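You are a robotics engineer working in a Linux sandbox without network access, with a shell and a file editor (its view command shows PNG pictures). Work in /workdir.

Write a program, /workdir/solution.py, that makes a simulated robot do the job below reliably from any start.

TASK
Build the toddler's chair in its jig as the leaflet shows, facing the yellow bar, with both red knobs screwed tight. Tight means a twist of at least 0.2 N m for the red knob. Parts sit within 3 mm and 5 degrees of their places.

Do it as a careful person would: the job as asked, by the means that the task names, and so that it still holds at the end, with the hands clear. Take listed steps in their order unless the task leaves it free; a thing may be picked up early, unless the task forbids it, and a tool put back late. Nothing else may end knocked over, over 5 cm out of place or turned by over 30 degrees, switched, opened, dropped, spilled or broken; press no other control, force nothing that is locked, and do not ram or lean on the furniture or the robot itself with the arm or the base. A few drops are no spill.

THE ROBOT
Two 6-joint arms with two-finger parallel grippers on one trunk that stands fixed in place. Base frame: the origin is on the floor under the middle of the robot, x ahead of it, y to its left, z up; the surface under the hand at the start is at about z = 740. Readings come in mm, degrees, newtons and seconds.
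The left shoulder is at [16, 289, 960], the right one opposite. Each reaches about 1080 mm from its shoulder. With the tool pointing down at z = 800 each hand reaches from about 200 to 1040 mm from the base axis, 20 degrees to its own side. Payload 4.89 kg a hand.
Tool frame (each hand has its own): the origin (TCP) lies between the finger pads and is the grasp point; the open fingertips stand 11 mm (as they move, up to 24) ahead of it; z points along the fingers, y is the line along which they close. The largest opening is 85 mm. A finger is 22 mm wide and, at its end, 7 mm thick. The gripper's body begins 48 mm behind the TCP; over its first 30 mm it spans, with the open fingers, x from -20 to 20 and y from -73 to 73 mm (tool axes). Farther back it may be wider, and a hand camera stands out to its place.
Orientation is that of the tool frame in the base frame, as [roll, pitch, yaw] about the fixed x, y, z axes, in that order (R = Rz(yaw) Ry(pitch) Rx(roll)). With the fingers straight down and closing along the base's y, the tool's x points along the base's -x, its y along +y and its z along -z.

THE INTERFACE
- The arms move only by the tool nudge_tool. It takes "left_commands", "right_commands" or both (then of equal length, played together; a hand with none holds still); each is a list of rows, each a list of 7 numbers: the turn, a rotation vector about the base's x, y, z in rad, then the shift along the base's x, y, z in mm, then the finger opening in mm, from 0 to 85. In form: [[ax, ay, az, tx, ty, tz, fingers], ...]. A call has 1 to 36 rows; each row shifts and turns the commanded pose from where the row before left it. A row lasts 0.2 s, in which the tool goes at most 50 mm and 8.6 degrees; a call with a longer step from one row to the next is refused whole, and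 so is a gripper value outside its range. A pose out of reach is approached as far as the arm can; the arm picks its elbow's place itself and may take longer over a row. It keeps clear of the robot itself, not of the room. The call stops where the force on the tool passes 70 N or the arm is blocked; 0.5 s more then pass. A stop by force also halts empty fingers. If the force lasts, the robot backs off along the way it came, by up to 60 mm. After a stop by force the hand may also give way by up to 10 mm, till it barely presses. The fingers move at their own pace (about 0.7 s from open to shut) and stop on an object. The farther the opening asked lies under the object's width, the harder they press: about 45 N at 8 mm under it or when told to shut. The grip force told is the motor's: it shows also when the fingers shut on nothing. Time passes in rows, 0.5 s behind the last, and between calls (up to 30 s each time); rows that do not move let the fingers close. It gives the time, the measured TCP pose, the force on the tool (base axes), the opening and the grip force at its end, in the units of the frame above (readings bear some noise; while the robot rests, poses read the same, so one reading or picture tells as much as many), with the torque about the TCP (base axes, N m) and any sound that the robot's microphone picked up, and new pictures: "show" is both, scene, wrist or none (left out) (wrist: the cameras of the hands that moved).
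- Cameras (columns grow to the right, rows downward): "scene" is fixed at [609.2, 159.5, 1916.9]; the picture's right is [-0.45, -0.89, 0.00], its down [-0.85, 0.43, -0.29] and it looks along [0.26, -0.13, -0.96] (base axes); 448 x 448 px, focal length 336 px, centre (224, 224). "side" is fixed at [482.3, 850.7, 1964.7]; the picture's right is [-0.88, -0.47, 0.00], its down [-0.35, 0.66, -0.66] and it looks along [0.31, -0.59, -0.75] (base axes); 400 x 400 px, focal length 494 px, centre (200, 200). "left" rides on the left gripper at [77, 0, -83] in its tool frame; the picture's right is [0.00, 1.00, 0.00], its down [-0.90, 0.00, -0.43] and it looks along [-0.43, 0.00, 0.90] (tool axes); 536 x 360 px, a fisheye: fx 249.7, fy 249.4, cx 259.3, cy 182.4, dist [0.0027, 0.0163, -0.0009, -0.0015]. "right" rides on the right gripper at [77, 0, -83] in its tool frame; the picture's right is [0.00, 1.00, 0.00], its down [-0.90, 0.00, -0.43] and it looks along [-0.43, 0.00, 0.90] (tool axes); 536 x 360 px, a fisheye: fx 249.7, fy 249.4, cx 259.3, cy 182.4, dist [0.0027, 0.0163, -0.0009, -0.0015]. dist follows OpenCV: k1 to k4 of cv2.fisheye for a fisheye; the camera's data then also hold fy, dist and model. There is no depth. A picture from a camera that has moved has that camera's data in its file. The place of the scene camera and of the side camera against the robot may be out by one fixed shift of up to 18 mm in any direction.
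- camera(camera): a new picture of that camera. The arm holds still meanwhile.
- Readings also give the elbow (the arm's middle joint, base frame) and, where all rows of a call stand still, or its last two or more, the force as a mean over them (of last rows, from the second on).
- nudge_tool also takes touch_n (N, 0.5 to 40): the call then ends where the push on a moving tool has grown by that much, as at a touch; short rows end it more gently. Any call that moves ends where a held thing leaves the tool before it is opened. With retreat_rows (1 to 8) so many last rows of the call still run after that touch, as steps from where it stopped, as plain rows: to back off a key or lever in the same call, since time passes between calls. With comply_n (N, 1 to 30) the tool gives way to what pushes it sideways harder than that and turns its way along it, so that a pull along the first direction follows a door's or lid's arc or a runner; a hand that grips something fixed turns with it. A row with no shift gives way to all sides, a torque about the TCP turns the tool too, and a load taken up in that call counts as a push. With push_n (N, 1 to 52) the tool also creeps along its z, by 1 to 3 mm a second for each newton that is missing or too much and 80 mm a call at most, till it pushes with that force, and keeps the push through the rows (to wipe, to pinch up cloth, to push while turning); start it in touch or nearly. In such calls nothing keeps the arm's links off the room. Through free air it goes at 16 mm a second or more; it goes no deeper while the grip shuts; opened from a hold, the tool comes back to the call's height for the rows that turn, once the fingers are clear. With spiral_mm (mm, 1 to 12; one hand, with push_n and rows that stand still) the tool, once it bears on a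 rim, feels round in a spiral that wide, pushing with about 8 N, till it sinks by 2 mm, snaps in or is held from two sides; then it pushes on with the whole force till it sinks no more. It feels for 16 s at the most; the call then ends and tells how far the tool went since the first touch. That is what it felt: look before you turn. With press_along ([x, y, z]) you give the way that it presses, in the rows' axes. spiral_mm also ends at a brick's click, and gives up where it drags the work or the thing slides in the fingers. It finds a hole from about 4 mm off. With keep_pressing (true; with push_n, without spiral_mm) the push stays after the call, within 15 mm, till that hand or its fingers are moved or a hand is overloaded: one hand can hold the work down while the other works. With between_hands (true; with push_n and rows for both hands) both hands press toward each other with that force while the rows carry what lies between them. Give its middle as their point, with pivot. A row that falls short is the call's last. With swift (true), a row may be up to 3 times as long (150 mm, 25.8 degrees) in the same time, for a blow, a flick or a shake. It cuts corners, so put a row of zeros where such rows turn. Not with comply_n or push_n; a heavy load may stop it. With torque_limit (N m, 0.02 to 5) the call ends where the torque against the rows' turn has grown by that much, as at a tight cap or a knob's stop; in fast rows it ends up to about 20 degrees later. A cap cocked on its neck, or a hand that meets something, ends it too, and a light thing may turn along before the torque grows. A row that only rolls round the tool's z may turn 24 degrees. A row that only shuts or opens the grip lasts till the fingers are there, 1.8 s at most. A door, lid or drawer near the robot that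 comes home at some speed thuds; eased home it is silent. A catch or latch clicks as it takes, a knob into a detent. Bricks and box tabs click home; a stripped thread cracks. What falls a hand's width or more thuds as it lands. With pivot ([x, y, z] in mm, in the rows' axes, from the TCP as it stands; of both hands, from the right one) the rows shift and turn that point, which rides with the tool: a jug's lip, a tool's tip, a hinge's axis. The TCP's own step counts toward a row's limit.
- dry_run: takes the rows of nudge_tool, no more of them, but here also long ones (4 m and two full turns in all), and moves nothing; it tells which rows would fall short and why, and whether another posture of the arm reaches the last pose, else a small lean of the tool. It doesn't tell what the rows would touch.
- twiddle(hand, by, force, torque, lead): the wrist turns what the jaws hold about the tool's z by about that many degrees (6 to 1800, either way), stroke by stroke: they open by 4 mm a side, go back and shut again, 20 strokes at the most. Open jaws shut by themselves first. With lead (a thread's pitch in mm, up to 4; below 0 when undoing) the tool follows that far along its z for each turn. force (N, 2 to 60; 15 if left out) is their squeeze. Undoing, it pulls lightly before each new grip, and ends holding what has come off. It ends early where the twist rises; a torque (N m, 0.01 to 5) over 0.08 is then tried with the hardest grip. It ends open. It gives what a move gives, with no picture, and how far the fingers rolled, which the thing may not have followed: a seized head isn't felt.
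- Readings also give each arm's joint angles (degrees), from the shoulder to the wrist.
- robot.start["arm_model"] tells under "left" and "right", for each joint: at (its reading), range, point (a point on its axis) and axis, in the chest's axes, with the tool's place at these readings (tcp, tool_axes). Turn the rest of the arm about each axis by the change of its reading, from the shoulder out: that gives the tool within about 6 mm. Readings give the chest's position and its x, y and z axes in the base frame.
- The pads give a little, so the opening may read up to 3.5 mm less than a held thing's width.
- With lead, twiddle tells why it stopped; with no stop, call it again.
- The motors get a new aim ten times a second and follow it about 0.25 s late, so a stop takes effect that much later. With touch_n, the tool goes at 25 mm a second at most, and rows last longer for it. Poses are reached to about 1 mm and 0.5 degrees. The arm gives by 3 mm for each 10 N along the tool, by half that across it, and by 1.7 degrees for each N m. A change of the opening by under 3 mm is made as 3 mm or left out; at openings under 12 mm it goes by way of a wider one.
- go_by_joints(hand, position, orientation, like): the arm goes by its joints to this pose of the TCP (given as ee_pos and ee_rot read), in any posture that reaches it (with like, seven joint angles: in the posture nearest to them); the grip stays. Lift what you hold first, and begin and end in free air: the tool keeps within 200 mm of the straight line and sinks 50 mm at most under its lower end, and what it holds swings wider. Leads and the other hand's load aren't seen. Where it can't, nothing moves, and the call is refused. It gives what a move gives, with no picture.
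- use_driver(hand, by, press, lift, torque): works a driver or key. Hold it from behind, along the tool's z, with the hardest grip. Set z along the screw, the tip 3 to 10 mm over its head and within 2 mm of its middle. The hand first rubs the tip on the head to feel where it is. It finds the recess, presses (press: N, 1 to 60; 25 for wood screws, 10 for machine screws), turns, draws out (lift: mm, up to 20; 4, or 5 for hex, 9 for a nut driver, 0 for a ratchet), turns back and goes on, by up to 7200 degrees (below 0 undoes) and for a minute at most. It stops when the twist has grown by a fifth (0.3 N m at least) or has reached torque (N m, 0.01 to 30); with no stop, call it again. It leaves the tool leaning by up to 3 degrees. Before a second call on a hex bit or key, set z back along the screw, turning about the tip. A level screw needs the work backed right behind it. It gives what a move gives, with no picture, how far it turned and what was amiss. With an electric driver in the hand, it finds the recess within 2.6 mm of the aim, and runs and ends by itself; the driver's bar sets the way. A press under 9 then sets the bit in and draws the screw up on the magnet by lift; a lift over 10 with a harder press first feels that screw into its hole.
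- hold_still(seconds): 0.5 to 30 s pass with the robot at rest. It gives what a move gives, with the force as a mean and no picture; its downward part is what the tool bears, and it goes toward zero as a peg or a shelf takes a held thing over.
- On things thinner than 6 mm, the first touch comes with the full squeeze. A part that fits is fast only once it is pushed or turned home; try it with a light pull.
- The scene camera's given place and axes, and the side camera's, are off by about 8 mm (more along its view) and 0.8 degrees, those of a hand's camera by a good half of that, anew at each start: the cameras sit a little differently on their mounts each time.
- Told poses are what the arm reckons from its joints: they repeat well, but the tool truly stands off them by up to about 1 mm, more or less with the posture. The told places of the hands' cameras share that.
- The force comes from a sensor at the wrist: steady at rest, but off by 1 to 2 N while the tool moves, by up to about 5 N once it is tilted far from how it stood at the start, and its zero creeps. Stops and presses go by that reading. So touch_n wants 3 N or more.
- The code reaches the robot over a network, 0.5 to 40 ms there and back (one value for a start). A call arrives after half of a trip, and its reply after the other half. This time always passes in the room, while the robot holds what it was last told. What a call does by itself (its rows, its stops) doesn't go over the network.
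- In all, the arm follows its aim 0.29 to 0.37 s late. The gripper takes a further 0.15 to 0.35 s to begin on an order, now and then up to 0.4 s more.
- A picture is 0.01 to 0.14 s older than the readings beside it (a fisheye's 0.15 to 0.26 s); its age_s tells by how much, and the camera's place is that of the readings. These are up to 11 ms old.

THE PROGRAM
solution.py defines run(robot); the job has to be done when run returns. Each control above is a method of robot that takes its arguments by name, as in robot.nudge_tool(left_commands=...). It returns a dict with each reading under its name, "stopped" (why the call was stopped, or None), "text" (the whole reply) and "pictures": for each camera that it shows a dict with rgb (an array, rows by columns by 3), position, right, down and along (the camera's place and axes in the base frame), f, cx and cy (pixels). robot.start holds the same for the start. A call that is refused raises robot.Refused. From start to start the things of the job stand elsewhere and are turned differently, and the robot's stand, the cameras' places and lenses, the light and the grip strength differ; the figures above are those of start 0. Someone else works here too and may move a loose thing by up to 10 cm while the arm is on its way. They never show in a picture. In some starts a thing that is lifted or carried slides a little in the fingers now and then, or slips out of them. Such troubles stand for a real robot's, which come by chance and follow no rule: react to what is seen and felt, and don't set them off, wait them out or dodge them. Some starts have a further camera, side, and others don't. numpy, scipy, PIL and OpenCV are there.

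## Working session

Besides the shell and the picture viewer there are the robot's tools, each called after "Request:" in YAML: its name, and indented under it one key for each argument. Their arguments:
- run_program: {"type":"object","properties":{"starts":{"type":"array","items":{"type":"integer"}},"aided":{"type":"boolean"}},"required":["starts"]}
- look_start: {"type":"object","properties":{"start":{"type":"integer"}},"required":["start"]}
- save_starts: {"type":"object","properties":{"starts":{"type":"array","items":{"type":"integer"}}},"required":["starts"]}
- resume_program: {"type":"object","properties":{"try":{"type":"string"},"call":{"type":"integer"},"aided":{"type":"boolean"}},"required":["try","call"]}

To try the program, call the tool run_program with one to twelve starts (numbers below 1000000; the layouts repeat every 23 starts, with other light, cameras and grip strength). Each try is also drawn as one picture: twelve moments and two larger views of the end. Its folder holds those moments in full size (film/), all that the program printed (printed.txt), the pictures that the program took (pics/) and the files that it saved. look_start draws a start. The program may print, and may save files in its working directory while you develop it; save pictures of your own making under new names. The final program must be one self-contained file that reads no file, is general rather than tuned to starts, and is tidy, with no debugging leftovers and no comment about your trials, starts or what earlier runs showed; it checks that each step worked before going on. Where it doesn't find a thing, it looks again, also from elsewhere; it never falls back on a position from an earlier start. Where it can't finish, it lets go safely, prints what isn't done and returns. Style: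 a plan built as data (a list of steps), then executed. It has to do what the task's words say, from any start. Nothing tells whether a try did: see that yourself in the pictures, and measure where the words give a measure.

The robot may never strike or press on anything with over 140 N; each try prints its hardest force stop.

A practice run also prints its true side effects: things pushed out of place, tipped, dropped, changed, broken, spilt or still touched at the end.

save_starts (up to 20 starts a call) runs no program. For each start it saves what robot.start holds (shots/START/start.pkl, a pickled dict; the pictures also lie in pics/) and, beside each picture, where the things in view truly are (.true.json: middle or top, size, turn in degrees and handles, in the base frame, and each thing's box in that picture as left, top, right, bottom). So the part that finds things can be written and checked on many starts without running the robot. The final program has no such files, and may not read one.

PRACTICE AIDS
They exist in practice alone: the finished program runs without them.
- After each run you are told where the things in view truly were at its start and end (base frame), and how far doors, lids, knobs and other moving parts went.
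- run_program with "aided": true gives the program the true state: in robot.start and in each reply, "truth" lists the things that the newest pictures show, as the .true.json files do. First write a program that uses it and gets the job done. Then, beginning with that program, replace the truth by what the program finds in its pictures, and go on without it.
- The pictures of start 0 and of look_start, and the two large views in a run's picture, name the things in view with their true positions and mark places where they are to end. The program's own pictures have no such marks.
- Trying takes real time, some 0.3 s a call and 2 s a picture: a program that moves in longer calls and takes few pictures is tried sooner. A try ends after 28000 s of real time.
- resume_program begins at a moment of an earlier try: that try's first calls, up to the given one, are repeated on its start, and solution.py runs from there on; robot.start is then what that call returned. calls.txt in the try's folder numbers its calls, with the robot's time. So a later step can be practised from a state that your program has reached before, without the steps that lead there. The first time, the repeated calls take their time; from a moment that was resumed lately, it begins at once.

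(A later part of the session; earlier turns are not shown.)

```bash
cd /workdir && cat src/i_job.py
```

```text
# ---------------------------------------------------------------------------
# The job: what is known of the table, and the actions that the plan is made of
# ---------------------------------------------------------------------------

# Poses of the left tool as (position, azimuth, tilt); those of the right tool mirror them.
PARK = ((560, 480, 1120), 0, 10)
OVERLOOKS = (((700, 400, 1120), 0, 5), ((900, 380, 1070), -65, 25), ((870, 150, 1080), -40, 10),
             ((700, 40, 1060), -15, 25), ((780, 20, 1070), 35, 20))
# Tool poses whose camera looks past the fingers at the origin: by direction, then by distance.
LOOKOUTS = np.array([[tool_pose((0, 0, 0), azimuth, tilt, roll) @ shift(0.3 * away - 77, 0, 83 - 0.95 * away)
                      for away in (190, 250, 320)]
                     for azimuth in range(0, 360, 20)
                     for tilt, roll in ((5, 0), (25, 0), (45, 0), (60, 0), (60, 180), (85, 180), (75, 90), (75, -90))])

TOOL_SPREADS = spreads(0.8, 0.8, 0.8, 0.12, 0.12, 0.12)
HOLD_SPREADS = spreads(3, 1, 3, 0.7, 3, 0.7)
SLIDES = grid(spreads(15, 0, 15, pitch=18), spreads(2.5, 1, 2.5, 1, 2, 1))
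NUDGES = grid(spreads(14, 14, yaw=8), spreads(2, 2, 1, 1, 1, 2))
SPIRAL = np.array([(r * math.cos(0.55 * k), r * math.sin(0.55 * k), 0)
                   for k, r in enumerate([*np.linspace(0, 1, 33), 0.7, 0.3, 0])])
CONFIRMED = 0.5
THREAD_LEAD, THREAD_LENGTH, TIGHT = 1.0, 6.0, 0.28


def mirrored(hand, position, azimuth, tilt):
    side = 1 if hand == "left" else -1
    return tool_pose(np.multiply(position, (1, side, 1)), side * azimuth, tilt)


class Place:
    """Where a part belongs in the jig's frame.

    It meets the others at entry above that, and is stirred that far along its x and y if it sticks. It is let go
    at the pose early in its own frame, or up to slack higher if it goes no further while it is held.
    """

    def __init__(self, kind, home, entry, early=shift(), slack=3.0, stir=(2, 2)):
        self.kind, self.home, self.entry, self.early, self.slack, self.stir = kind, home, entry, early, slack, stir
        self.rise = entry - early[2, 3] + HOVER


class Job:
    def __init__(self, robot):
        self.cell, self.built, self.tight, self.surveys, self.transfer = Cell(robot), {}, set(), 0, None
        self.things = [Thing("unseen", np.eye(4), Shape([box((540, 1300), 1800, (700, 1000))]))]

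    # What is known

    def home(self, place):
        return first(self.things, "jig").pose @ place.home

    def goal(self, place):
        return self.home(place) @ place.early

    def loose(self, *kinds):
        return [thing for thing in without(self.things, *self.built.values()) if thing.kind in kinds and not thing.hand]

    def next_place(self, kind):
        return next(place for place in PLACES if place.kind == kind and place not in self.built)

    def undone(self):
        return ([f"fitting a {place.kind}" for place in without(PLACES, *self.built)]
                + ["tightening a knob" for place in without(PLACES, *self.tight) if place.kind == "knob"])

    def is_exposed(self, place):
        """Whether the built part at a place could come off: it is not screwed on, and no later part lies over it."""
        part, later = self.built[place], PLACES[PLACES.index(place) + 1:]
        above = Solids([(thing, thing.pose) for spot, thing in self.built.items() if spot in later])
        lifted = np.array([moved(part.pose, height * UP) for height in (5, 40, 80)])
        return (part.pose - self.home(place))[2, 3] > -0.5 and above.clearances(part.shape.body, lifted, 1).min() > 0

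    def load(self, hand):
        return next((thing for thing in self.things if thing.hand == hand), None)

    def room(self, hand, *also):
        """The room of a hand, with the other arm where it is and at further poses of its tool."""
        return Room(hand, self.things, [self.cell.tool(other(hand)), *also], self.cell.gap(other(hand)))

    def later(self, place):
        """The things as they will stand when it is the turn of a place."""
        earlier = [p for p in PLACES[:PLACES.index(place)] if p not in self.built]
        used = self.loose(*{p.kind for p in earlier} - {place.kind})
        return without(self.things, *used) + [Thing(p.kind, self.home(p)) for p in earlier]

    # Moving about

    def travel(self, hand, goal, opening=None):
        """Go to the goal by a free route, and arrive with that opening."""
        load = self.load(hand)
        if opening is not None:
            self.cell.grip(hand, min(opening, self.cell.openings[hand]))
        path = self.room(hand).route(self.cell.tool(hand), goal, self.cell.gap(hand), load)
        if path is None:
            raise Mishap("there is no free way")
        for pose in path[1:]:
            gap = self.cell.gap(hand)
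            self.cell.glide(hand, pose, 0.6 if load else 1.0)
            if load and self.cell.gap(hand) < gap - 6:
                raise Mishap(f"the {load.kind} slipped out")
        if opening is not None:
            self.cell.grip(hand, opening)

    def advance(self, hand, goal, way):
        """Feel along the way to the goal with open fingers."""
        if self.cell.feel(hand, goal, 7, step=4) > 2:
            self.cell.glide(hand, moved(self.cell.tool(hand), 40 * way))
            raise Mishap("the fingers met something on their way")

    def lookouts(self, point, room):
        """Free poses of the tool from which its camera looks at a point, the nearest in each direction."""
        poses = moved(LOOKOUTS, point)
        clear = (room.clearances(poses.reshape(-1, 4, 4), 85, spare=10) >= MARGIN).reshape(poses.shape[:2])
        return poses[clear.any(1), clear.argmax(1)[clear.any(1)]]

    def park(self, hand):
        if gap_between(self.cell.tool(hand), mirrored(hand, *PARK))[0] > 10:
            self.travel(hand, mirrored(hand, *PARK), 85)

    # Finding things

    def overview(self):
        """Views of the table from above, from somewhat other places each time."""
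        views, rng = [], np.random.default_rng(self.surveys)
        for hand in HANDS:
            self.park(other(hand))
            for overlook in OVERLOOKS:
                pose = moved(mirrored(hand, *overlook), min(self.surveys, 1) * rng.uniform((-50, -50, -20), (20, 50, 30)))
                poses = np.array([moved(pose, (-back, 0, back / 2)) for back in (0, 60, 120, 180)])
                for pose in poses[self.room(hand).clearances(poses, 85) >= MARGIN][:1]:
                    self.travel(hand, pose, 85)
                    views += self.cell.look(hand)
            self.park(hand)
        self.surveys += 1
        return views

    def find_fixtures(self, views):
        """Find the table and the large things on it, and with them how the cameras sit."""
        for hand, camera in self.cell.cameras.items():
            camera.table_colour = table_colour([view for view in views if view.hand == hand])
        things, mounts = [table_top(views)], {camera: spreads(4, 4, 4, 0.5, 0.5, 0.5) for camera in self.cell.cameras.values()}
        for kind, floor in (("seat", TABLE_Z + 22), ("jig", TABLE_Z), ("leaflet", TABLE_Z - 1.5), ("rack", TABLE_Z)):
            evidence = Evidence(views, things, materials_of(kind))
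            poses = placings(kind, resting(kind, np.eye(4), floor), evidence, 6)
            thing, _ = find(kind, poses, ON_LEVEL, views, things, evidence, {} if kind == "leaflet" else mounts)
            if thing:
                things.append(thing)
            elif kind != "leaflet":
                raise Mishap(f"the {kind} was not found")
        things += [Thing(kind, first(things, "rack").pose @ socket) for kind, socket in RACK_SOCKETS]
        marks = [thing for thing in things if thing.kind not in ("table", "leaflet")]
        free = {**mounts, **{thing: spreads(5, 5, yaw=3) for thing in marks},
                **{view.offsets[view.hand]: 0.6 * TOOL_SPREADS for view in views}}
        fit(views, marks, free, things, (6, 4, 2.5))
        self.things = [table_top(views), *things[1:], Thing("stand", moved(first(things, "seat").pose, -22 * UP))]

    def confirm(self, views, thing, spread, least):
        """Fit a thing to the views; False where they show less than that share of its edges."""
        free = {thing: spread, **({views[0].offsets[views[0].hand]: TOOL_SPREADS} if len(views) == 1 else {})}
        share, count = support(fit(views, [thing], free, self.things), thing)
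        return share > least or count < 15

    def search(self, kind, views, known):
        """Look for a part that lies as it came; in doubt or after a mishap also at known poses and any other way."""
        evidence = Evidence(views, self.things, materials_of(kind))
        usual = resting(kind, np.eye(4), TABLE_Z + (22 if kind in ("seat", "knob") else 0))
        part, merit = find(kind, placings(kind, usual, evidence, 4), ON_LEVEL, views, self.things, evidence)
        if merit < 0.62 or self.surveys > 1:
            tops = [seat.pose[2, 3] + 16 for seat in self.things if seat.kind == "seat"]
            levels = [(floor, evidence) for floor in (TABLE_Z, TABLE_Z + 24, *tops)]
            levels += [(floor, Shading(views, self.things, materials_of(kind), 2)) for floor in tops]
            poses = [pose for tip in TIPS[kind] for floor, signs in levels
                     for pose in placings(kind, resting(kind, tip, floor), signs, 2)]
            another, its_merit = find(kind, known + poses + tumbled(kind, evidence), ANYHOW, views, self.things, evidence)
            if its_merit > merit + 0.03:
                part, merit = another, its_merit
                part.pose[2, 3] += max(0, TABLE_Z - apply(part.pose, part.shape.skin)[:, 2].min())
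        return part if merit > 0.45 else None

    def close_views(self, part):
        """Up to three views of a part from close by, from directions that differ as much as they can."""
        middle, core, views = pivot_of(part)[:3, 3], apply(part.pose, part.shape.core[:40]), []
        hand, poses = max(((hand, self.lookouts(middle, self.room(hand))) for hand in HANDS), key=lambda pair: len(pair[1]))
        eyes = (poses @ self.cell.last_views[hand].mount)[:, :3, 3]
        screen = Solids([(thing, thing.pose) for thing in without(self.things, part)])
        seen = [np.mean(screen.cast(eye, unit(core - eye))[0] > np.linalg.norm(core - eye, axis=1)) for eye in eyes]
        worth, ways, apart = seen / np.linalg.norm(eyes - middle, axis=1), unit(eyes - middle), np.ones(len(eyes))
        while len(views) < 3 and (worth * apart).any():
            k = (worth * apart).argmax()
            worth[k] = 0
            if self.room(hand).route(self.cell.tool(hand), poses[k], 85, persist=False):
                self.travel(hand, poses[k], 85)
                views += self.cell.look(hand)
                apart = np.minimum(apart, np.linalg.norm(ways - ways[k], axis=1))
        self.park(hand)
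        return views

    def inspect(self, part):
        """Tell from close by which way round a part lies; forget it if it is not there."""
        views, others = self.close_views(part), without(self.things, part)
        if views:
            evidence = Evidence(views, others, materials_of(part.kind), 2)
            found, merit = find(part.kind, *lookalikes(part, others), views, others, evidence)
            if merit < 0.35:
                return self.things.remove(part)
            part.pose = found.pose
        if part.kind in ("spindle", "seat") and part.pose[:3, 2] @ (-0.3, 0, 1) < 0:
            part.pose = part.pose @ about(part.shape.body.middle, turn("x", 180))
        if SYMMETRY[part.kind] > 4:
            part.pose = part.pose @ turn("z", -math.degrees(math.atan2(part.pose[2, 0], part.pose[2, 1])))

    def missing(self):
        return [kind for kind, count in KIT.items() for _ in range(count - sum(t.kind == kind for t in self.things))]

    def is_gone(self, views, part):
        """Whether neither the edges nor the colour of a built part show where it was."""
        return (not self.confirm(views, part, spreads(), 0.3)
                and Evidence(views, without(self.things, part), materials_of(part.kind)).gain(part)[0] < 0)

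    def count_in(self, part):
        """Count a loose part as built if it sits at a free place of its kind."""
        for place in without(PLACES, *self.built):
            if part.kind == place.kind and self.is_at(part.pose, self.home(place), part.kind):
                part.pose, self.built[place] = self.home(place), part

    def survey(self):
        """Bring what is known up to date with new views, and with further ones if a part is missing."""
        for _ in range(2):
            views = self.overview()
            if not self.loose("jig"):
                self.find_fixtures(views)
            for leaflet in self.loose("leaflet"):
                self.confirm(views, leaflet, spreads(20, 20, yaw=5), 0)
            doubted = [part for part in self.loose(*KIT) if not self.confirm(views, part, spreads(3, 3, yaw=2), 0.72)]
            doubted += [self.built.pop(place) for place, part in list(self.built.items())
                        if self.is_exposed(place) and self.is_gone(views, part)]
            self.things = without(self.things, *doubted)
            trusted = list(self.things)
            for kind in self.missing():
                known = [part.pose for part in doubted if part.kind == kind] + [self.home(self.next_place(kind))]
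                self.things += filter(None, [self.search(kind, views, known)])
            for part in self.loose(*KIT):
                self.count_in(part)
            for part in without(self.loose(*KIT), *trusted):
                if lean(part.pose) > 0.1 or part.kind not in PEGS and self.surveys > 1:
                    self.inspect(part)
                    self.count_in(part)
            if not self.missing():
                return

    def check(self):
        self.survey()
        if self.undone():
            raise Mishap("the chair has come apart")

    def sight(self, hand, part, tolerance):
        """Fix where a part lies from close by; it has to be within tolerance of where it was thought to be."""
        before, views = part.pose, self.cell.look(hand)
        if support(edges_of(views, [part], self.things), part)[1] >= 15:
            share = relocate(views, part, self.things, spreads(2, 2, yaw=2), NUDGES)
            if share < 0.35 or misplacement(part.kind, part.pose, before)[0] > tolerance:
                raise Mishap(f"the {part.kind} is not where it was")

    # Taking and leaving

    def approach(self, transfer):
        """Go up to a part that lies, looking at it twice on the way; returns the pose at which the fingers grip."""
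        hand, part, way, self.transfer = transfer.hand, transfer.part, transfer.way, transfer
        self.park(other(hand))
        stops = np.array([moved(part.pose @ transfer.entry, (STANDOFF + extra) * way) for extra in range(0, 81, 20)])
        clear = np.logical_and.accumulate(self.room(hand).clearances(stops[1:], transfer.grasps.opening, spare=5) > 8)
< truncated lines 273-347 >
...eat.pose), 10 * UP))
        self.regrip(seat, rim)
        cell.follow(hand, rest @ tips[::-1] @ rim)
        cell.glide(hand, rest @ scoops.shuts[index], 0.4)
        cell.grip(hand, scoops.opening)
        seat.hand, seat.pose = None, rest
        cell.glide(hand, rest @ scoops.entries[index], 0.2)
        cell.glide(hand, cell.aims[hand] @ shift(z=-STANDOFF), 0.5)

    def put_away(self, part):
        """Get a held part out of the hand: the seat onto its stand, any other onto the table."""
        if part.kind == "seat":
            return self.put_back(part)
        hand, turns = part.hand, spins(part.kind)
        room, tips = Room(hand, without(self.things, part)), tips_for(Thing(part.kind, self.cell.tool(hand) @ part.pose))
        for height, tip in itertools.product((0, 7, 14, 21, 35), tips):
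            for spot in itertools.islice(staging_spots(part.kind, tip, self.things), 30):
                raised = Thing(part.kind, moved(spot, height * UP))
                ease = room.access(raised.pose @ turns @ inverse(part.pose), self.transfer.grasps, raised, 2 * HOVER)[0]
                if np.isfinite(ease).any():
                    return self.set_down(part, spot @ turns[ease.argmax()], height)
        raise Mishap(f"there is no place to put the {part.kind} down")

    def clear_hands(self):
        self.cell.wait()
        for hand in sorted(HANDS, key=lambda hand: self.load(hand) is not None):
            part = self.load(hand)
            if part and self.cell.gap(hand) < 4:
                self.things.remove(part)
            elif part:
                self.put_away(part)
            elif self.cell.openings[hand] < self.cell.gap(hand) - 3:
                self.cell.grip(hand, min(85.0, self.cell.gap(hand) + 12))
            self.park(hand)

    def blame(self):
        """Make the last grasp less likely to be chosen again."""
        if self.transfer:
            self.transfer.grasps.costs[self.transfer.row] += 0.4

    def stage(self, part, place, later):
        """Move a part to where it can go on to its place among the later things; False if there is no way to."""
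        transfer = staging(part, self.things, later, self.goal(place), place.rise)
        if transfer:
            self.take(transfer)
            self.set_down(part, transfer.goal)
        return transfer is not None

    def drag(self, part):
        """Press on a part that the fingers cannot get round and draw it out; False if there is no way to."""
        plan = dragging(part, self.things)
        if plan is None:
            return False
        (hand, press, by), cell, before = plan, self.cell, part.pose
        self.park(other(hand))
        self.travel(hand, moved(press, 40 * UP), 0)
        self.sight(hand, part, 8)
        press = part.pose @ inverse(before) @ press
        cell.glide(hand, moved(press, 10 * UP), 0.5)
        cell.feel(hand, moved(press, -8 * UP), 4)
        touch = cell.aims[hand]
        cell.play(hand, [touch] * 6 + list(line(touch, moved(touch, by), 4)), push_n=12, press_along=[0, 0, -1])
        cell.settle(hand)
        cell.glide(hand, moved(cell.aims[hand], 40 * UP), 0.5)
        part.pose = moved(part.pose, by)
        self.sight(hand, part, 30)
        return True

    def fetch(self, part):
        """Put a part down in the open if it can be taken at all, else drag it; False if neither works."""
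        transfer = Transfers(part, self.things).easiest()
        if transfer is None:
            return self.drag(part)
        self.take(transfer)
        self.put_away(part)
        return True

    def clear_round(self, part):
        """Move a thing that keeps the fingers from a part; False if there is none that can be moved."""
        for blocker in blockers(part, self.things, self.loose(*without(KIT, "seat"))):
            place = self.next_place(blocker.kind)
            if self.stage(blocker, place, self.later(place)):
                return True
        return False

    def lay_out(self):
        """Bring those bars nearer that could not be taken to their places when their turn comes."""
        for part in self.loose(*BARS):
            place = self.next_place(part.kind)
            for _ in range(2):
                later = self.later(place)
                if (Transfers(part, later).to_place(self.goal(place), place.rise) or self.stage(part, place, later)
                        or Transfers(part, later).easiest() or not self.fetch(part)):
                    break

    def transfer_to(self, place):
        """A transfer of some part to the place, after moving it, or what is in its way, if need be."""
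        goal, parts = self.goal(place), self.loose(place.kind)
        for _ in range(4):
            options = [Transfers(part, self.things) for part in parts]
            transfer = best_of(option.to_place(goal, place.rise) for option in options)
            if transfer is None and any(self.stage(part, place, self.things) for part in parts):
                continue
            transfer = transfer or best_of(option.by_both_hands(goal, place.rise) for option in options)
            if transfer:
                return transfer
            if not any(remedy(part) for remedy in (self.fetch, self.clear_round) for part in parts):
                break
        raise Mishap(f"no {place.kind} can be had")

    # Fitting parts

    def marks(self, place):
        """The jig and the built parts that are next to a place."""
        body, home = SHAPES[place.kind].body, self.home(place)[None]
        return [thing for thing in [first(self.things, "jig"), *self.built.values()]
                if Solids([(thing, thing.pose)]).clearances(body, home, 45)[0] < 45]

    def watch(self, part, place):
        """Bring the other hand's camera to a new place where it tells the most about the hovering part."""
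        hand, watcher, marks = part.hand, other(part.hand), self.marks(place)
        room = self.room(watcher, moved(self.cell.tool(hand), -place.rise * UP))
        poses = self.lookouts(self.home(place)[:3, 3] + place.entry * UP, room)
        poses = poses[travel_costs(poses, self.cell.tool(watcher)[None])[:, 0] > 150]
        offsets = {h: Offset() for h in HANDS}
        free = {part: HOLD_SPREADS, **{offset: 2 * TOOL_SPREADS for offset in offsets.values()}}

        def edges_from(camera_hand, pose):
            tools = {hand: self.cell.tool(hand), watcher: pose}
            view = self.cell.last_views[camera_hand].imagined(tools, offsets, self.cell.arms(tools))
            return edges_of([view], marks + [part], self.things)

        own, poses = edges_from(hand, self.cell.tool(watcher)), poses[::1 + len(poses) // 70]
        for k in np.argsort([doubt(own + edges_from(watcher, pose), part, free) for pose in poses])[:12]:
            if room.route(self.cell.tool(watcher), poses[k], 85, persist=False):
                return self.travel(watcher, poses[k], 85)
        raise Mishap("there is no place to watch from")

    def gauge(self, part, marks):
        """Find how a held part sits in the fingers; returns its pose against the marks."""
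        views, before = self.cell.look(*HANDS), part.pose
        free = {offset: TOOL_SPREADS for offset in views[0].offsets.values()}
        free.update({camera: 0.5 * TOOL_SPREADS for camera in self.cell.cameras.values()})
        fit(views, marks, free, self.things, (5, 3))
        spread, slides = HOLD_SPREADS, SLIDES
        if part.kind == "knob":
            spread, slides = spread * (1, 1, 1, 0, 0, 0), slides[slides[:, 4] == 0]
        if relocate(views, part, self.things, spread, slides) < 0.35:
            part.pose = before
            raise Mishap(f"the {part.kind} is not seen in the fingers")
        fit(views, marks + [part], {**free, part: spread}, self.things, (3, 2))
        return views[0].pose_of(part)

    def align(self, part, place, goal, height):
        """Bring the part straight over its goal, to that height; returns the pose of the tool that puts it there."""
        for _ in range(4):
            pose = self.gauge(part, self.marks(place))
            if SYMMETRY[part.kind] > 4:
                goal = goal @ turn("z", heading(inverse(goal) @ pose))
            target, above = goal @ inverse(pose) @ self.cell.tool(part.hand), (pose - goal)[2, 3]
            distance, angle = misplacement(part.kind, pose, moved(goal, above * UP))
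            self.cell.glide(part.hand, moved(target, height * UP), 0.4)
            if distance < 2 and angle < 1.5 and abs(above - height) < 5:
                return target
        raise Mishap(f"the {part.kind} does not stay over its place")

    def height_over(self, hand, target):
        return (self.cell.tool(hand) - target)[2, 3]

    def insert(self, part, place, target):
        """Lower the part, stirring it where it has to find its way in; True if it is so far in that it can be let go."""
        hand, entry = part.hand, place.rise - HOVER
        if self.height_over(hand, target) > entry + 7:
            self.cell.glide(hand, moved(target, (entry + 5) * UP))
        for force in (5, 7, 10):
            self.cell.feel(hand, moved(target, (0 if place.early[2, 3] else -1.5) * UP), force, 2.0 if entry > 50 else 1.0)
            height = self.height_over(hand, target)
            if height < 3:
                break
            stir = SPIRAL * (*place.stir, 0) @ self.home(place)[:3, :3].T
            self.cell.play(hand, [moved(target, (height - 1.5) * UP + aside) for aside in stir])
            if force > 5 and self.height_over(hand, target) > height - 0.8:
                break
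        pose, goal = self.gauge(part, self.marks(place)), self.goal(place)
        height = (pose - goal)[2, 3]
        return height < place.slack and max(misplacement(part.kind, moved(pose, -height * UP), goal)) < 4.5

    def put_in(self, part, place, goal):
        """Get the hovering part into its place: where it sticks, first set it straight there, then begin anew."""
        for _ in range(2):
            self.watch(part, place)
            target = self.align(part, place, goal, place.rise)
            for _ in range(2):
                if self.insert(part, place, target):
                    return
                target = self.align(part, place, goal, self.height_over(part.hand, target) + 2)
            self.cell.glide(part.hand, moved(target, place.rise * UP), 0.3)
        raise Mishap(f"the {part.kind} does not go in")

    @staticmethod
    def is_at(pose, goal, kind):
        distance, angle = misplacement(kind, pose, goal)
        return abs(pose[2, 3] - goal[2, 3]) < 3 and distance < 5 and angle < 2.5 + 2 * (kind in ("knob", "post"))

    def build(self, place):
        if place in self.built:
            return
        transfer = self.transfer_to(place)
        hand, part, goal = transfer.hand, transfer.part, transfer.goal
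        self.take(transfer)
        self.travel(hand, moved(goal @ inverse(part.pose), place.rise * UP))
        self.put_in(part, place, goal)
        self.release(part)
        home = part.pose = goal @ inverse(place.early)
        views, marks = self.cell.look(*HANDS), self.marks(place)
        free = {offset: TOOL_SPREADS for offset in views[0].offsets.values()}
        fit(views, marks, free, self.things, (4, 2.5))
        share, _ = support(fit(views, marks + [part], {**free, part: spreads(0.7, 0.7, 4, 1, 1, 1)}, self.things), part)
        if share < CONFIRMED or not self.is_at(part.pose, home, part.kind):
            raise Mishap(f"the {part.kind} is not home")
        part.pose, self.built[place] = home, part

    # Screwing

    def stroke(self, knob, seated):
        """A hand, its tool poses in the knob's frame along a long clockwise stroke, and its ways in at these."""
        grasps, best = grasps_of("knob")[0], (0.0,)
        for hand in HANDS:
            room = Room(hand, without(self.things, knob))
            ease, ways = room.access(moved(knob.pose, (seated - knob.pose)[:3, 3]) @ grasps.poses,
                                     grasps, Thing("knob", seated), THREAD_LENGTH)
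            for row, start, count in itertools.product(range(len(ease)), range(24), range(4, 10)):
                run = (start - np.arange(count)) % 24
                score = count + 2 * ease[row, run].min() - 2 * grasps.costs[row]
                if score > best[0]:
                    best = (score, hand, grasps.poses[row, run], ways[row, run])
        if len(best) == 1:
            raise Mishap("the knob is out of reach")
        return best[1:]

    def tighten(self, place):
        """Turn a knob stroke by stroke, in small steps near the end of its thread, till it is tight."""
        if place in self.tight:
            return
        knob, cell, opening = self.built[place], self.cell, grasps_of("knob")[0].opening
        seated = moved(self.home(place), -THREAD_LENGTH * UP)
        hand, stations, ways = self.stroke(knob, seated)
        self.park(other(hand))
        self.travel(hand, moved(knob.pose @ stations[-1], STANDOFF * ways[-1]), opening)
        view, = cell.look(hand)
        fit([view], self.marks(place), {view.offsets[hand]: TOOL_SPREADS}, self.things, (5, 3))
        knob.pose = moved(knob.pose, (apply(view.tools[hand] @ inverse(view.tool(hand)), self.home(place)[:3, 3])
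                                      - knob.pose[:3, 3]) * (1, 1, 0))
        cell.glide(hand, moved(knob.pose @ stations[-1], 40 * ways[-1]))
        self.advance(hand, knob.pose @ stations[-1], ways[-1])

        def swing(poses, lead=0.0):
            """Go through the poses, sinking with the thread; returns the twist on the tool at the last."""
            path = []
            for pose in poses:
                knob.pose[2, 3] = max(knob.pose[2, 3] - lead * 15 / 360, seated[2, 3])
                path += list(between(path[-1] if path else cell.aims[hand], knob.pose @ pose, (0.5, 1)))
            cell.play(hand, path + path[-1:])
            return cell.torque_about(hand, knob.pose[:3, 3])

        idle = [swing([station]) for station in stations[::-1]][::-1]
        for _ in range(4000 // (15 * (len(stations) - 1))):
            cell.grip(hand, 10)
            if cell.gap(hand) < 23:
                cell.grip(hand, opening)
                raise Mishap("the fingers missed the knob")
            pace = len(stations) - 1 if (knob.pose - seated)[2, 3] > 1.3 else 1
            for k in range(pace, len(stations), pace):
                held = swing(stations[k + 1 - pace:k + 1], THREAD_LEAD)
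                if held - idle[k] > TIGHT:
                    break
            cell.grip(hand, opening)
            cell.settle(hand)
            idle[k] = cell.torque_about(hand, knob.pose[:3, 3])
            if pace == 1 and held - idle[k] > TIGHT:
                self.tight.add(place)
                return cell.glide(hand, moved(cell.tool(hand), STANDOFF * ways[k]), 0.5)
            swing(stations[k - 1::-1])
        raise Mishap("the knob does not get tight")
```

```bash
cd /workdir && sed -n 268,352p src/i_job.py; cat src/j_run.py; cat src/h_cell.py
```

```text
        """Go up to a part that lies, looking at it twice on the way; returns the pose at which the fingers grip."""
        hand, part, way, self.transfer = transfer.hand, transfer.part, transfer.way, transfer
        self.park(other(hand))
        stops = np.array([moved(part.pose @ transfer.entry, (STANDOFF + extra) * way) for extra in range(0, 81, 20)])
        clear = np.logical_and.accumulate(self.room(hand).clearances(stops[1:], transfer.grasps.opening, spare=5) > 8)
        self.travel(hand, stops[clear.sum()], transfer.grasps.opening)
        self.sight(hand, part, 8)
        self.advance(hand, moved(part.pose @ transfer.entry, STANDOFF * way), way)
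        self.sight(hand, part, 8)
        return part.pose @ transfer.entry

    def meet(self, transfer):
        """Have the other hand hold the part out, and go up to it; returns the pose at which the fingers grip."""
        hand, part = transfer.hand, transfer.part
        self.take(transfer.source)
        self.travel(part.hand, transfer.pose @ inverse(part.pose))
        self.travel(hand, moved(transfer.pose @ transfer.entry, STANDOFF * transfer.way), transfer.grasps.opening)
        pose, view = self.gauge(part, []), self.cell.last_views[hand]
        return view.tools[hand] @ inverse(view.tool(hand)) @ pose @ transfer.entry

    def take(self, transfer):
        cell, hand, part, grasps = self.cell, transfer.hand, transfer.part, transfer.grasps
        entry = self.meet(transfer) if transfer.source else self.approach(transfer)
        cell.glide(hand, moved(entry, 40 * transfer.way))
        self.advance(hand, entry, transfer.way)
        if grasps.style == "scoop":
            cell.glide(hand, entry @ inverse(transfer.entry) @ transfer.shut, 0.2)
        if grasps.style == "rough":
            cell.play(hand, [moved(cell.aims[hand], -3.5 * UP)] * 2)
        cell.grip(hand, 0)
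        if not grasps.width - 4 < cell.gap(hand) < grasps.width + (10 if grasps.style in ("rough", "skewed") else 2.5):
            cell.grip(hand, grasps.opening)
            cell.glide(hand, moved(entry, STANDOFF * transfer.way))
            raise Mishap(f"the fingers missed the {part.kind}")
        part.hand, part.pose, self.transfer = hand, inverse(transfer.hold), transfer
        if grasps.style == "scoop":
            rim, tips = standing_up(transfer.hold)
            part.pose = inverse(rim)
            cell.follow(hand, entry @ inverse(transfer.entry) @ tips @ rim)
            self.regrip(part, transfer.hold)
        if transfer.source:
            cell.grip(other(hand), transfer.source.grasps.opening)
            cell.glide(other(hand), cell.aims[other(hand)] @ shift(z=-STANDOFF), 0.5)
            return self.park(other(hand))
        lifts = np.array([moved(cell.aims[hand], height * UP) for height in (3, 10, 20, 35, 50)])
        cell.glide(hand, lifts[(self.room(hand).clearances(lifts, grasps.width, part) + np.arange(5) / 9).argmax()], 0.4)

    def regrip(self, seat, hold):
        """Stand the hanging seat on its lower edge, and take it at another hold."""
        cell, hand = self.cell, seat.hand
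        cell.feel(hand, moved(cell.aims[hand], -40 * UP), 8, step=1.5)
        cell.grip(hand, 26)
        cell.glide(hand, cell.tool(hand) @ seat.pose @ hold, 0.2)
        cell.grip(hand, 0)
        seat.pose = inverse(hold)

    def release(self, part):
        """Open the fingers and draw them back."""
        hand, tool, grasps = part.hand, self.cell.tool(part.hand), self.transfer.grasps
        room, rested = Room(hand, without(self.things, part)), Thing(part.kind, tool @ part.pose)
        ease, way = room.access(tool[None], grasps, rested)
        self.cell.grip(hand, grasps.opening)
        part.hand, part.pose = None, rested.pose
        self.cell.glide(hand, moved(self.cell.aims[hand], STANDOFF * (way[0] if np.isfinite(ease[0]) else -tool[:3, 2])), 0.5)

    def set_down(self, part, spot, height=0):
        """Lower a part onto a spot, or to that height over it where the fingers would touch first, and let go."""
        hand, target = part.hand, moved(spot @ inverse(part.pose), height * UP)
        self.travel(hand, moved(target, 2 * HOVER * UP))
        self.cell.feel(hand, moved(target, -6 * UP), 3.5, step=1.5)
        self.release(part)
        part.pose = spot
        self.sight(hand, part, 100)

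    def put_back(self, seat):
        """Undo a scoop on the seat's stand, with the edge at which it is held to the front."""
        cell, hand, scoops, index = self.cell, seat.hand, grasps_of("seat")[0], (self.transfer.row, 0)
        rim, tips = standing_up(scoops.poses[index])
        rest = moved(first(self.things, "stand").pose, 22 * UP) @ inverse(held_edge(rim))
        self.travel(hand, moved(rest @ tips[-1] @ inverse(seat.pose), 10 * UP))
        self.regrip(seat, rim)
        cell.follow(hand, rest @ tips[::-1] @ rim)
        cell.glide(hand, rest @ scoops.shuts[index], 0.4)
        cell.grip(hand, scoops.opening)
        seat.hand, seat.pose = None, rest


# ---------------------------------------------------------------------------
# The plan
# ---------------------------------------------------------------------------

PLACES = [
    *[Place("leg", shift(x, y, 6), entry=20, slack=8) for x, y in LEG_SPOTS],
    *[Place("side", shift(0, y, 56), entry=100, slack=40) for y in (85, -85)],
    Place("cross", shift(0, 0, 56) @ turn("z", 90), entry=16, stir=(4, 0.6)),
    Place("seat", shift(SEAT_X, 0, 140), entry=16, early=shift(z=9) @ turn("y", 1.5)),
    *[Place("spindle", shift(BACK_X, y, 141), entry=15, slack=6) for y in SPINDLE_Y],
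    *[Place("post", shift(BACK_X, y, 141), entry=15, slack=6) for y in POST_Y],
    Place("rail", shift(BACK_X, 0, 306) @ turn("z", 90), entry=46, slack=20),
    *[Place("knob", shift(BACK_X, y, 340 + THREAD_LENGTH), entry=6) for y in POST_Y],
]

Step = collections.namedtuple("Step", "name action arguments", defaults=[()])
PLAN = [
    Step("clear the hands", Job.clear_hands),
    Step("look over the table", Job.survey),
    Step("lay out the bars", Job.lay_out),
    *[Step(f"fit a {place.kind}", Job.build, (place,)) for place in PLACES],
    *[Step("tighten a knob", Job.tighten, (place,)) for place in PLACES if place.kind == "knob"],
    Step("check the chair", Job.check),
]
ATTEMPTS = 6


def run(robot):
    """Work through the plan; after a mishap go through it anew, passing over what is done."""
    job, mishaps = Job(robot), collections.Counter()
    while max(mishaps.values(), default=0) < ATTEMPTS:
        try:
            for step in PLAN:
                step.action(job, *step.arguments)
            print("The chair is built.")
            return
        except Mishap as mishap:
            print(f"{step.name}: {mishap}")
            mishaps[step] += 1
            job.blame()
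    with contextlib.suppress(Mishap):
        job.clear_hands()
    print("Not done:", ", ".join(job.undone()) or "checking the chair")


# ---------------------------------------------------------------------------
# The robot: readings, moves and pictures
# ---------------------------------------------------------------------------

class Mishap(Exception):
    """Something did not go as planned."""


class Cell:
    def __init__(self, robot):
        self.robot, self.reply = robot, robot.start
        self.aims = {hand: self.tool(hand) for hand in HANDS}
        self.openings = {hand: min(85.0, self.gap(hand)) for hand in HANDS}
        self.cameras, self.last_views, self.heard_a_fall = {hand: Camera() for hand in HANDS}, {}, False

    def listen(self, reply):
        self.heard_a_fall |= "thud" in str(reply.get("heard"))
        return reply

    def tool(self, hand):
        axes = Rotation.from_euler("xyz", self.reply[hand + "_ee_rot"], degrees=True).as_matrix()
        return frame(self.reply[hand + "_ee_pos"], axes)

    def gap(self, hand):
        return max(0.0, self.reply[hand + "_finger_gap"])

    def torque_about(self, hand, point):
        """The torque on the tool about the upright axis through a point."""
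        lever = self.tool(hand)[:3, 3] - point
        return self.reply[hand + "_ft_torque"][2] + np.cross(lever, self.reply[hand + "_contact_force"])[2] / 1000

    def play(self, hand, poses, **options):
        """Send the tool through the poses, one a row; returns why it stopped early, if it did."""
        for start in range(0, len(poses), 36):
            chunk = poses[start:start + 36]
            rows = [[*rotation_between(a, b).tolist(), *(b - a)[:3, 3].tolist(), float(self.openings[hand])]
                    for a, b in zip([self.aims[hand], *chunk], chunk)]
            try:
                self.reply = self.listen(self.robot.nudge_tool(**{hand + "_commands": rows}, **options))
            except self.robot.Refused as refusal:
                raise Mishap(f"a move was refused: {refusal}") from refusal
            distance, angle = gap_between(self.tool(hand), chunk[-1])
            stopped = self.reply["stopped"] or (distance > 12 or angle > 5) and "the arm fell short"
            self.aims[hand] = self.tool(hand) if stopped else chunk[-1]
            if stopped and "left the tool" in stopped:
                raise Mishap("the part slipped out of the fingers")
            if stopped:
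                return stopped
        return None

    def settle(self, hand):
        """Count further moves from where the tool truly stands; it has to be in free air."""
        self.aims[hand] = self.tool(hand)

    def glide(self, hand, goal, pace=1.0):
        """Go straight to the goal through free air, starting and ending gently."""
        distance, angle = gap_between(self.aims[hand], goal)
        count = 1 + math.ceil(max(distance / 30, angle / 5.3) / pace)
        shares = (1 - np.cos(np.linspace(0, math.pi, count + 1)[1:])) / 2
        stopped = self.play(hand, between(self.aims[hand], goal, [*shares, 1]))
        if stopped:
            raise Mishap(stopped)
        self.settle(hand)

    def follow(self, hand, poses):
        """Go slowly to the first of the poses, and on through the others."""
        self.glide(hand, poses[0], 0.4)
        stopped = self.play(hand, [*poses[1:], poses[-1]])
        if stopped:
            raise Mishap(stopped)

    def feel(self, hand, goal, force, step=1.0):
        """Go slowly towards the goal till a touch of that force; returns how far before the goal that came."""
        touched = self.play(hand, line(self.aims[hand], goal, step, 1.0)[1:], touch_n=force)
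        return gap_between(self.tool(hand), goal)[0] if touched else 0.0

    def wait(self):
        """Let all that is falling or rolling come to rest."""
        self.reply, self.heard_a_fall = self.robot.hold_still(seconds=3), False

    def grip(self, hand, opening):
        if opening != self.openings[hand]:
            self.openings[hand] = opening
            self.play(hand, [self.aims[hand]])

    def arms(self, tools):
        return [thing for hand in HANDS for thing in arm_at(hand, tools[hand], self.gap(hand))]

    def look(self, *hands):
        """Views of this moment by the cameras of these hands."""
        tools, offsets = {hand: self.tool(hand) for hand in HANDS}, {hand: Offset() for hand in HANDS}
        for hand in hands:
            picture = self.listen(self.robot.camera(camera=hand))["pictures"][hand]
            self.last_views[hand] = View(picture, hand, self.cameras[hand], tools, offsets, self.arms(tools))
        if self.heard_a_fall:
            raise Mishap("something was heard to fall")
        return [self.last_views[hand] for hand in hands]
```

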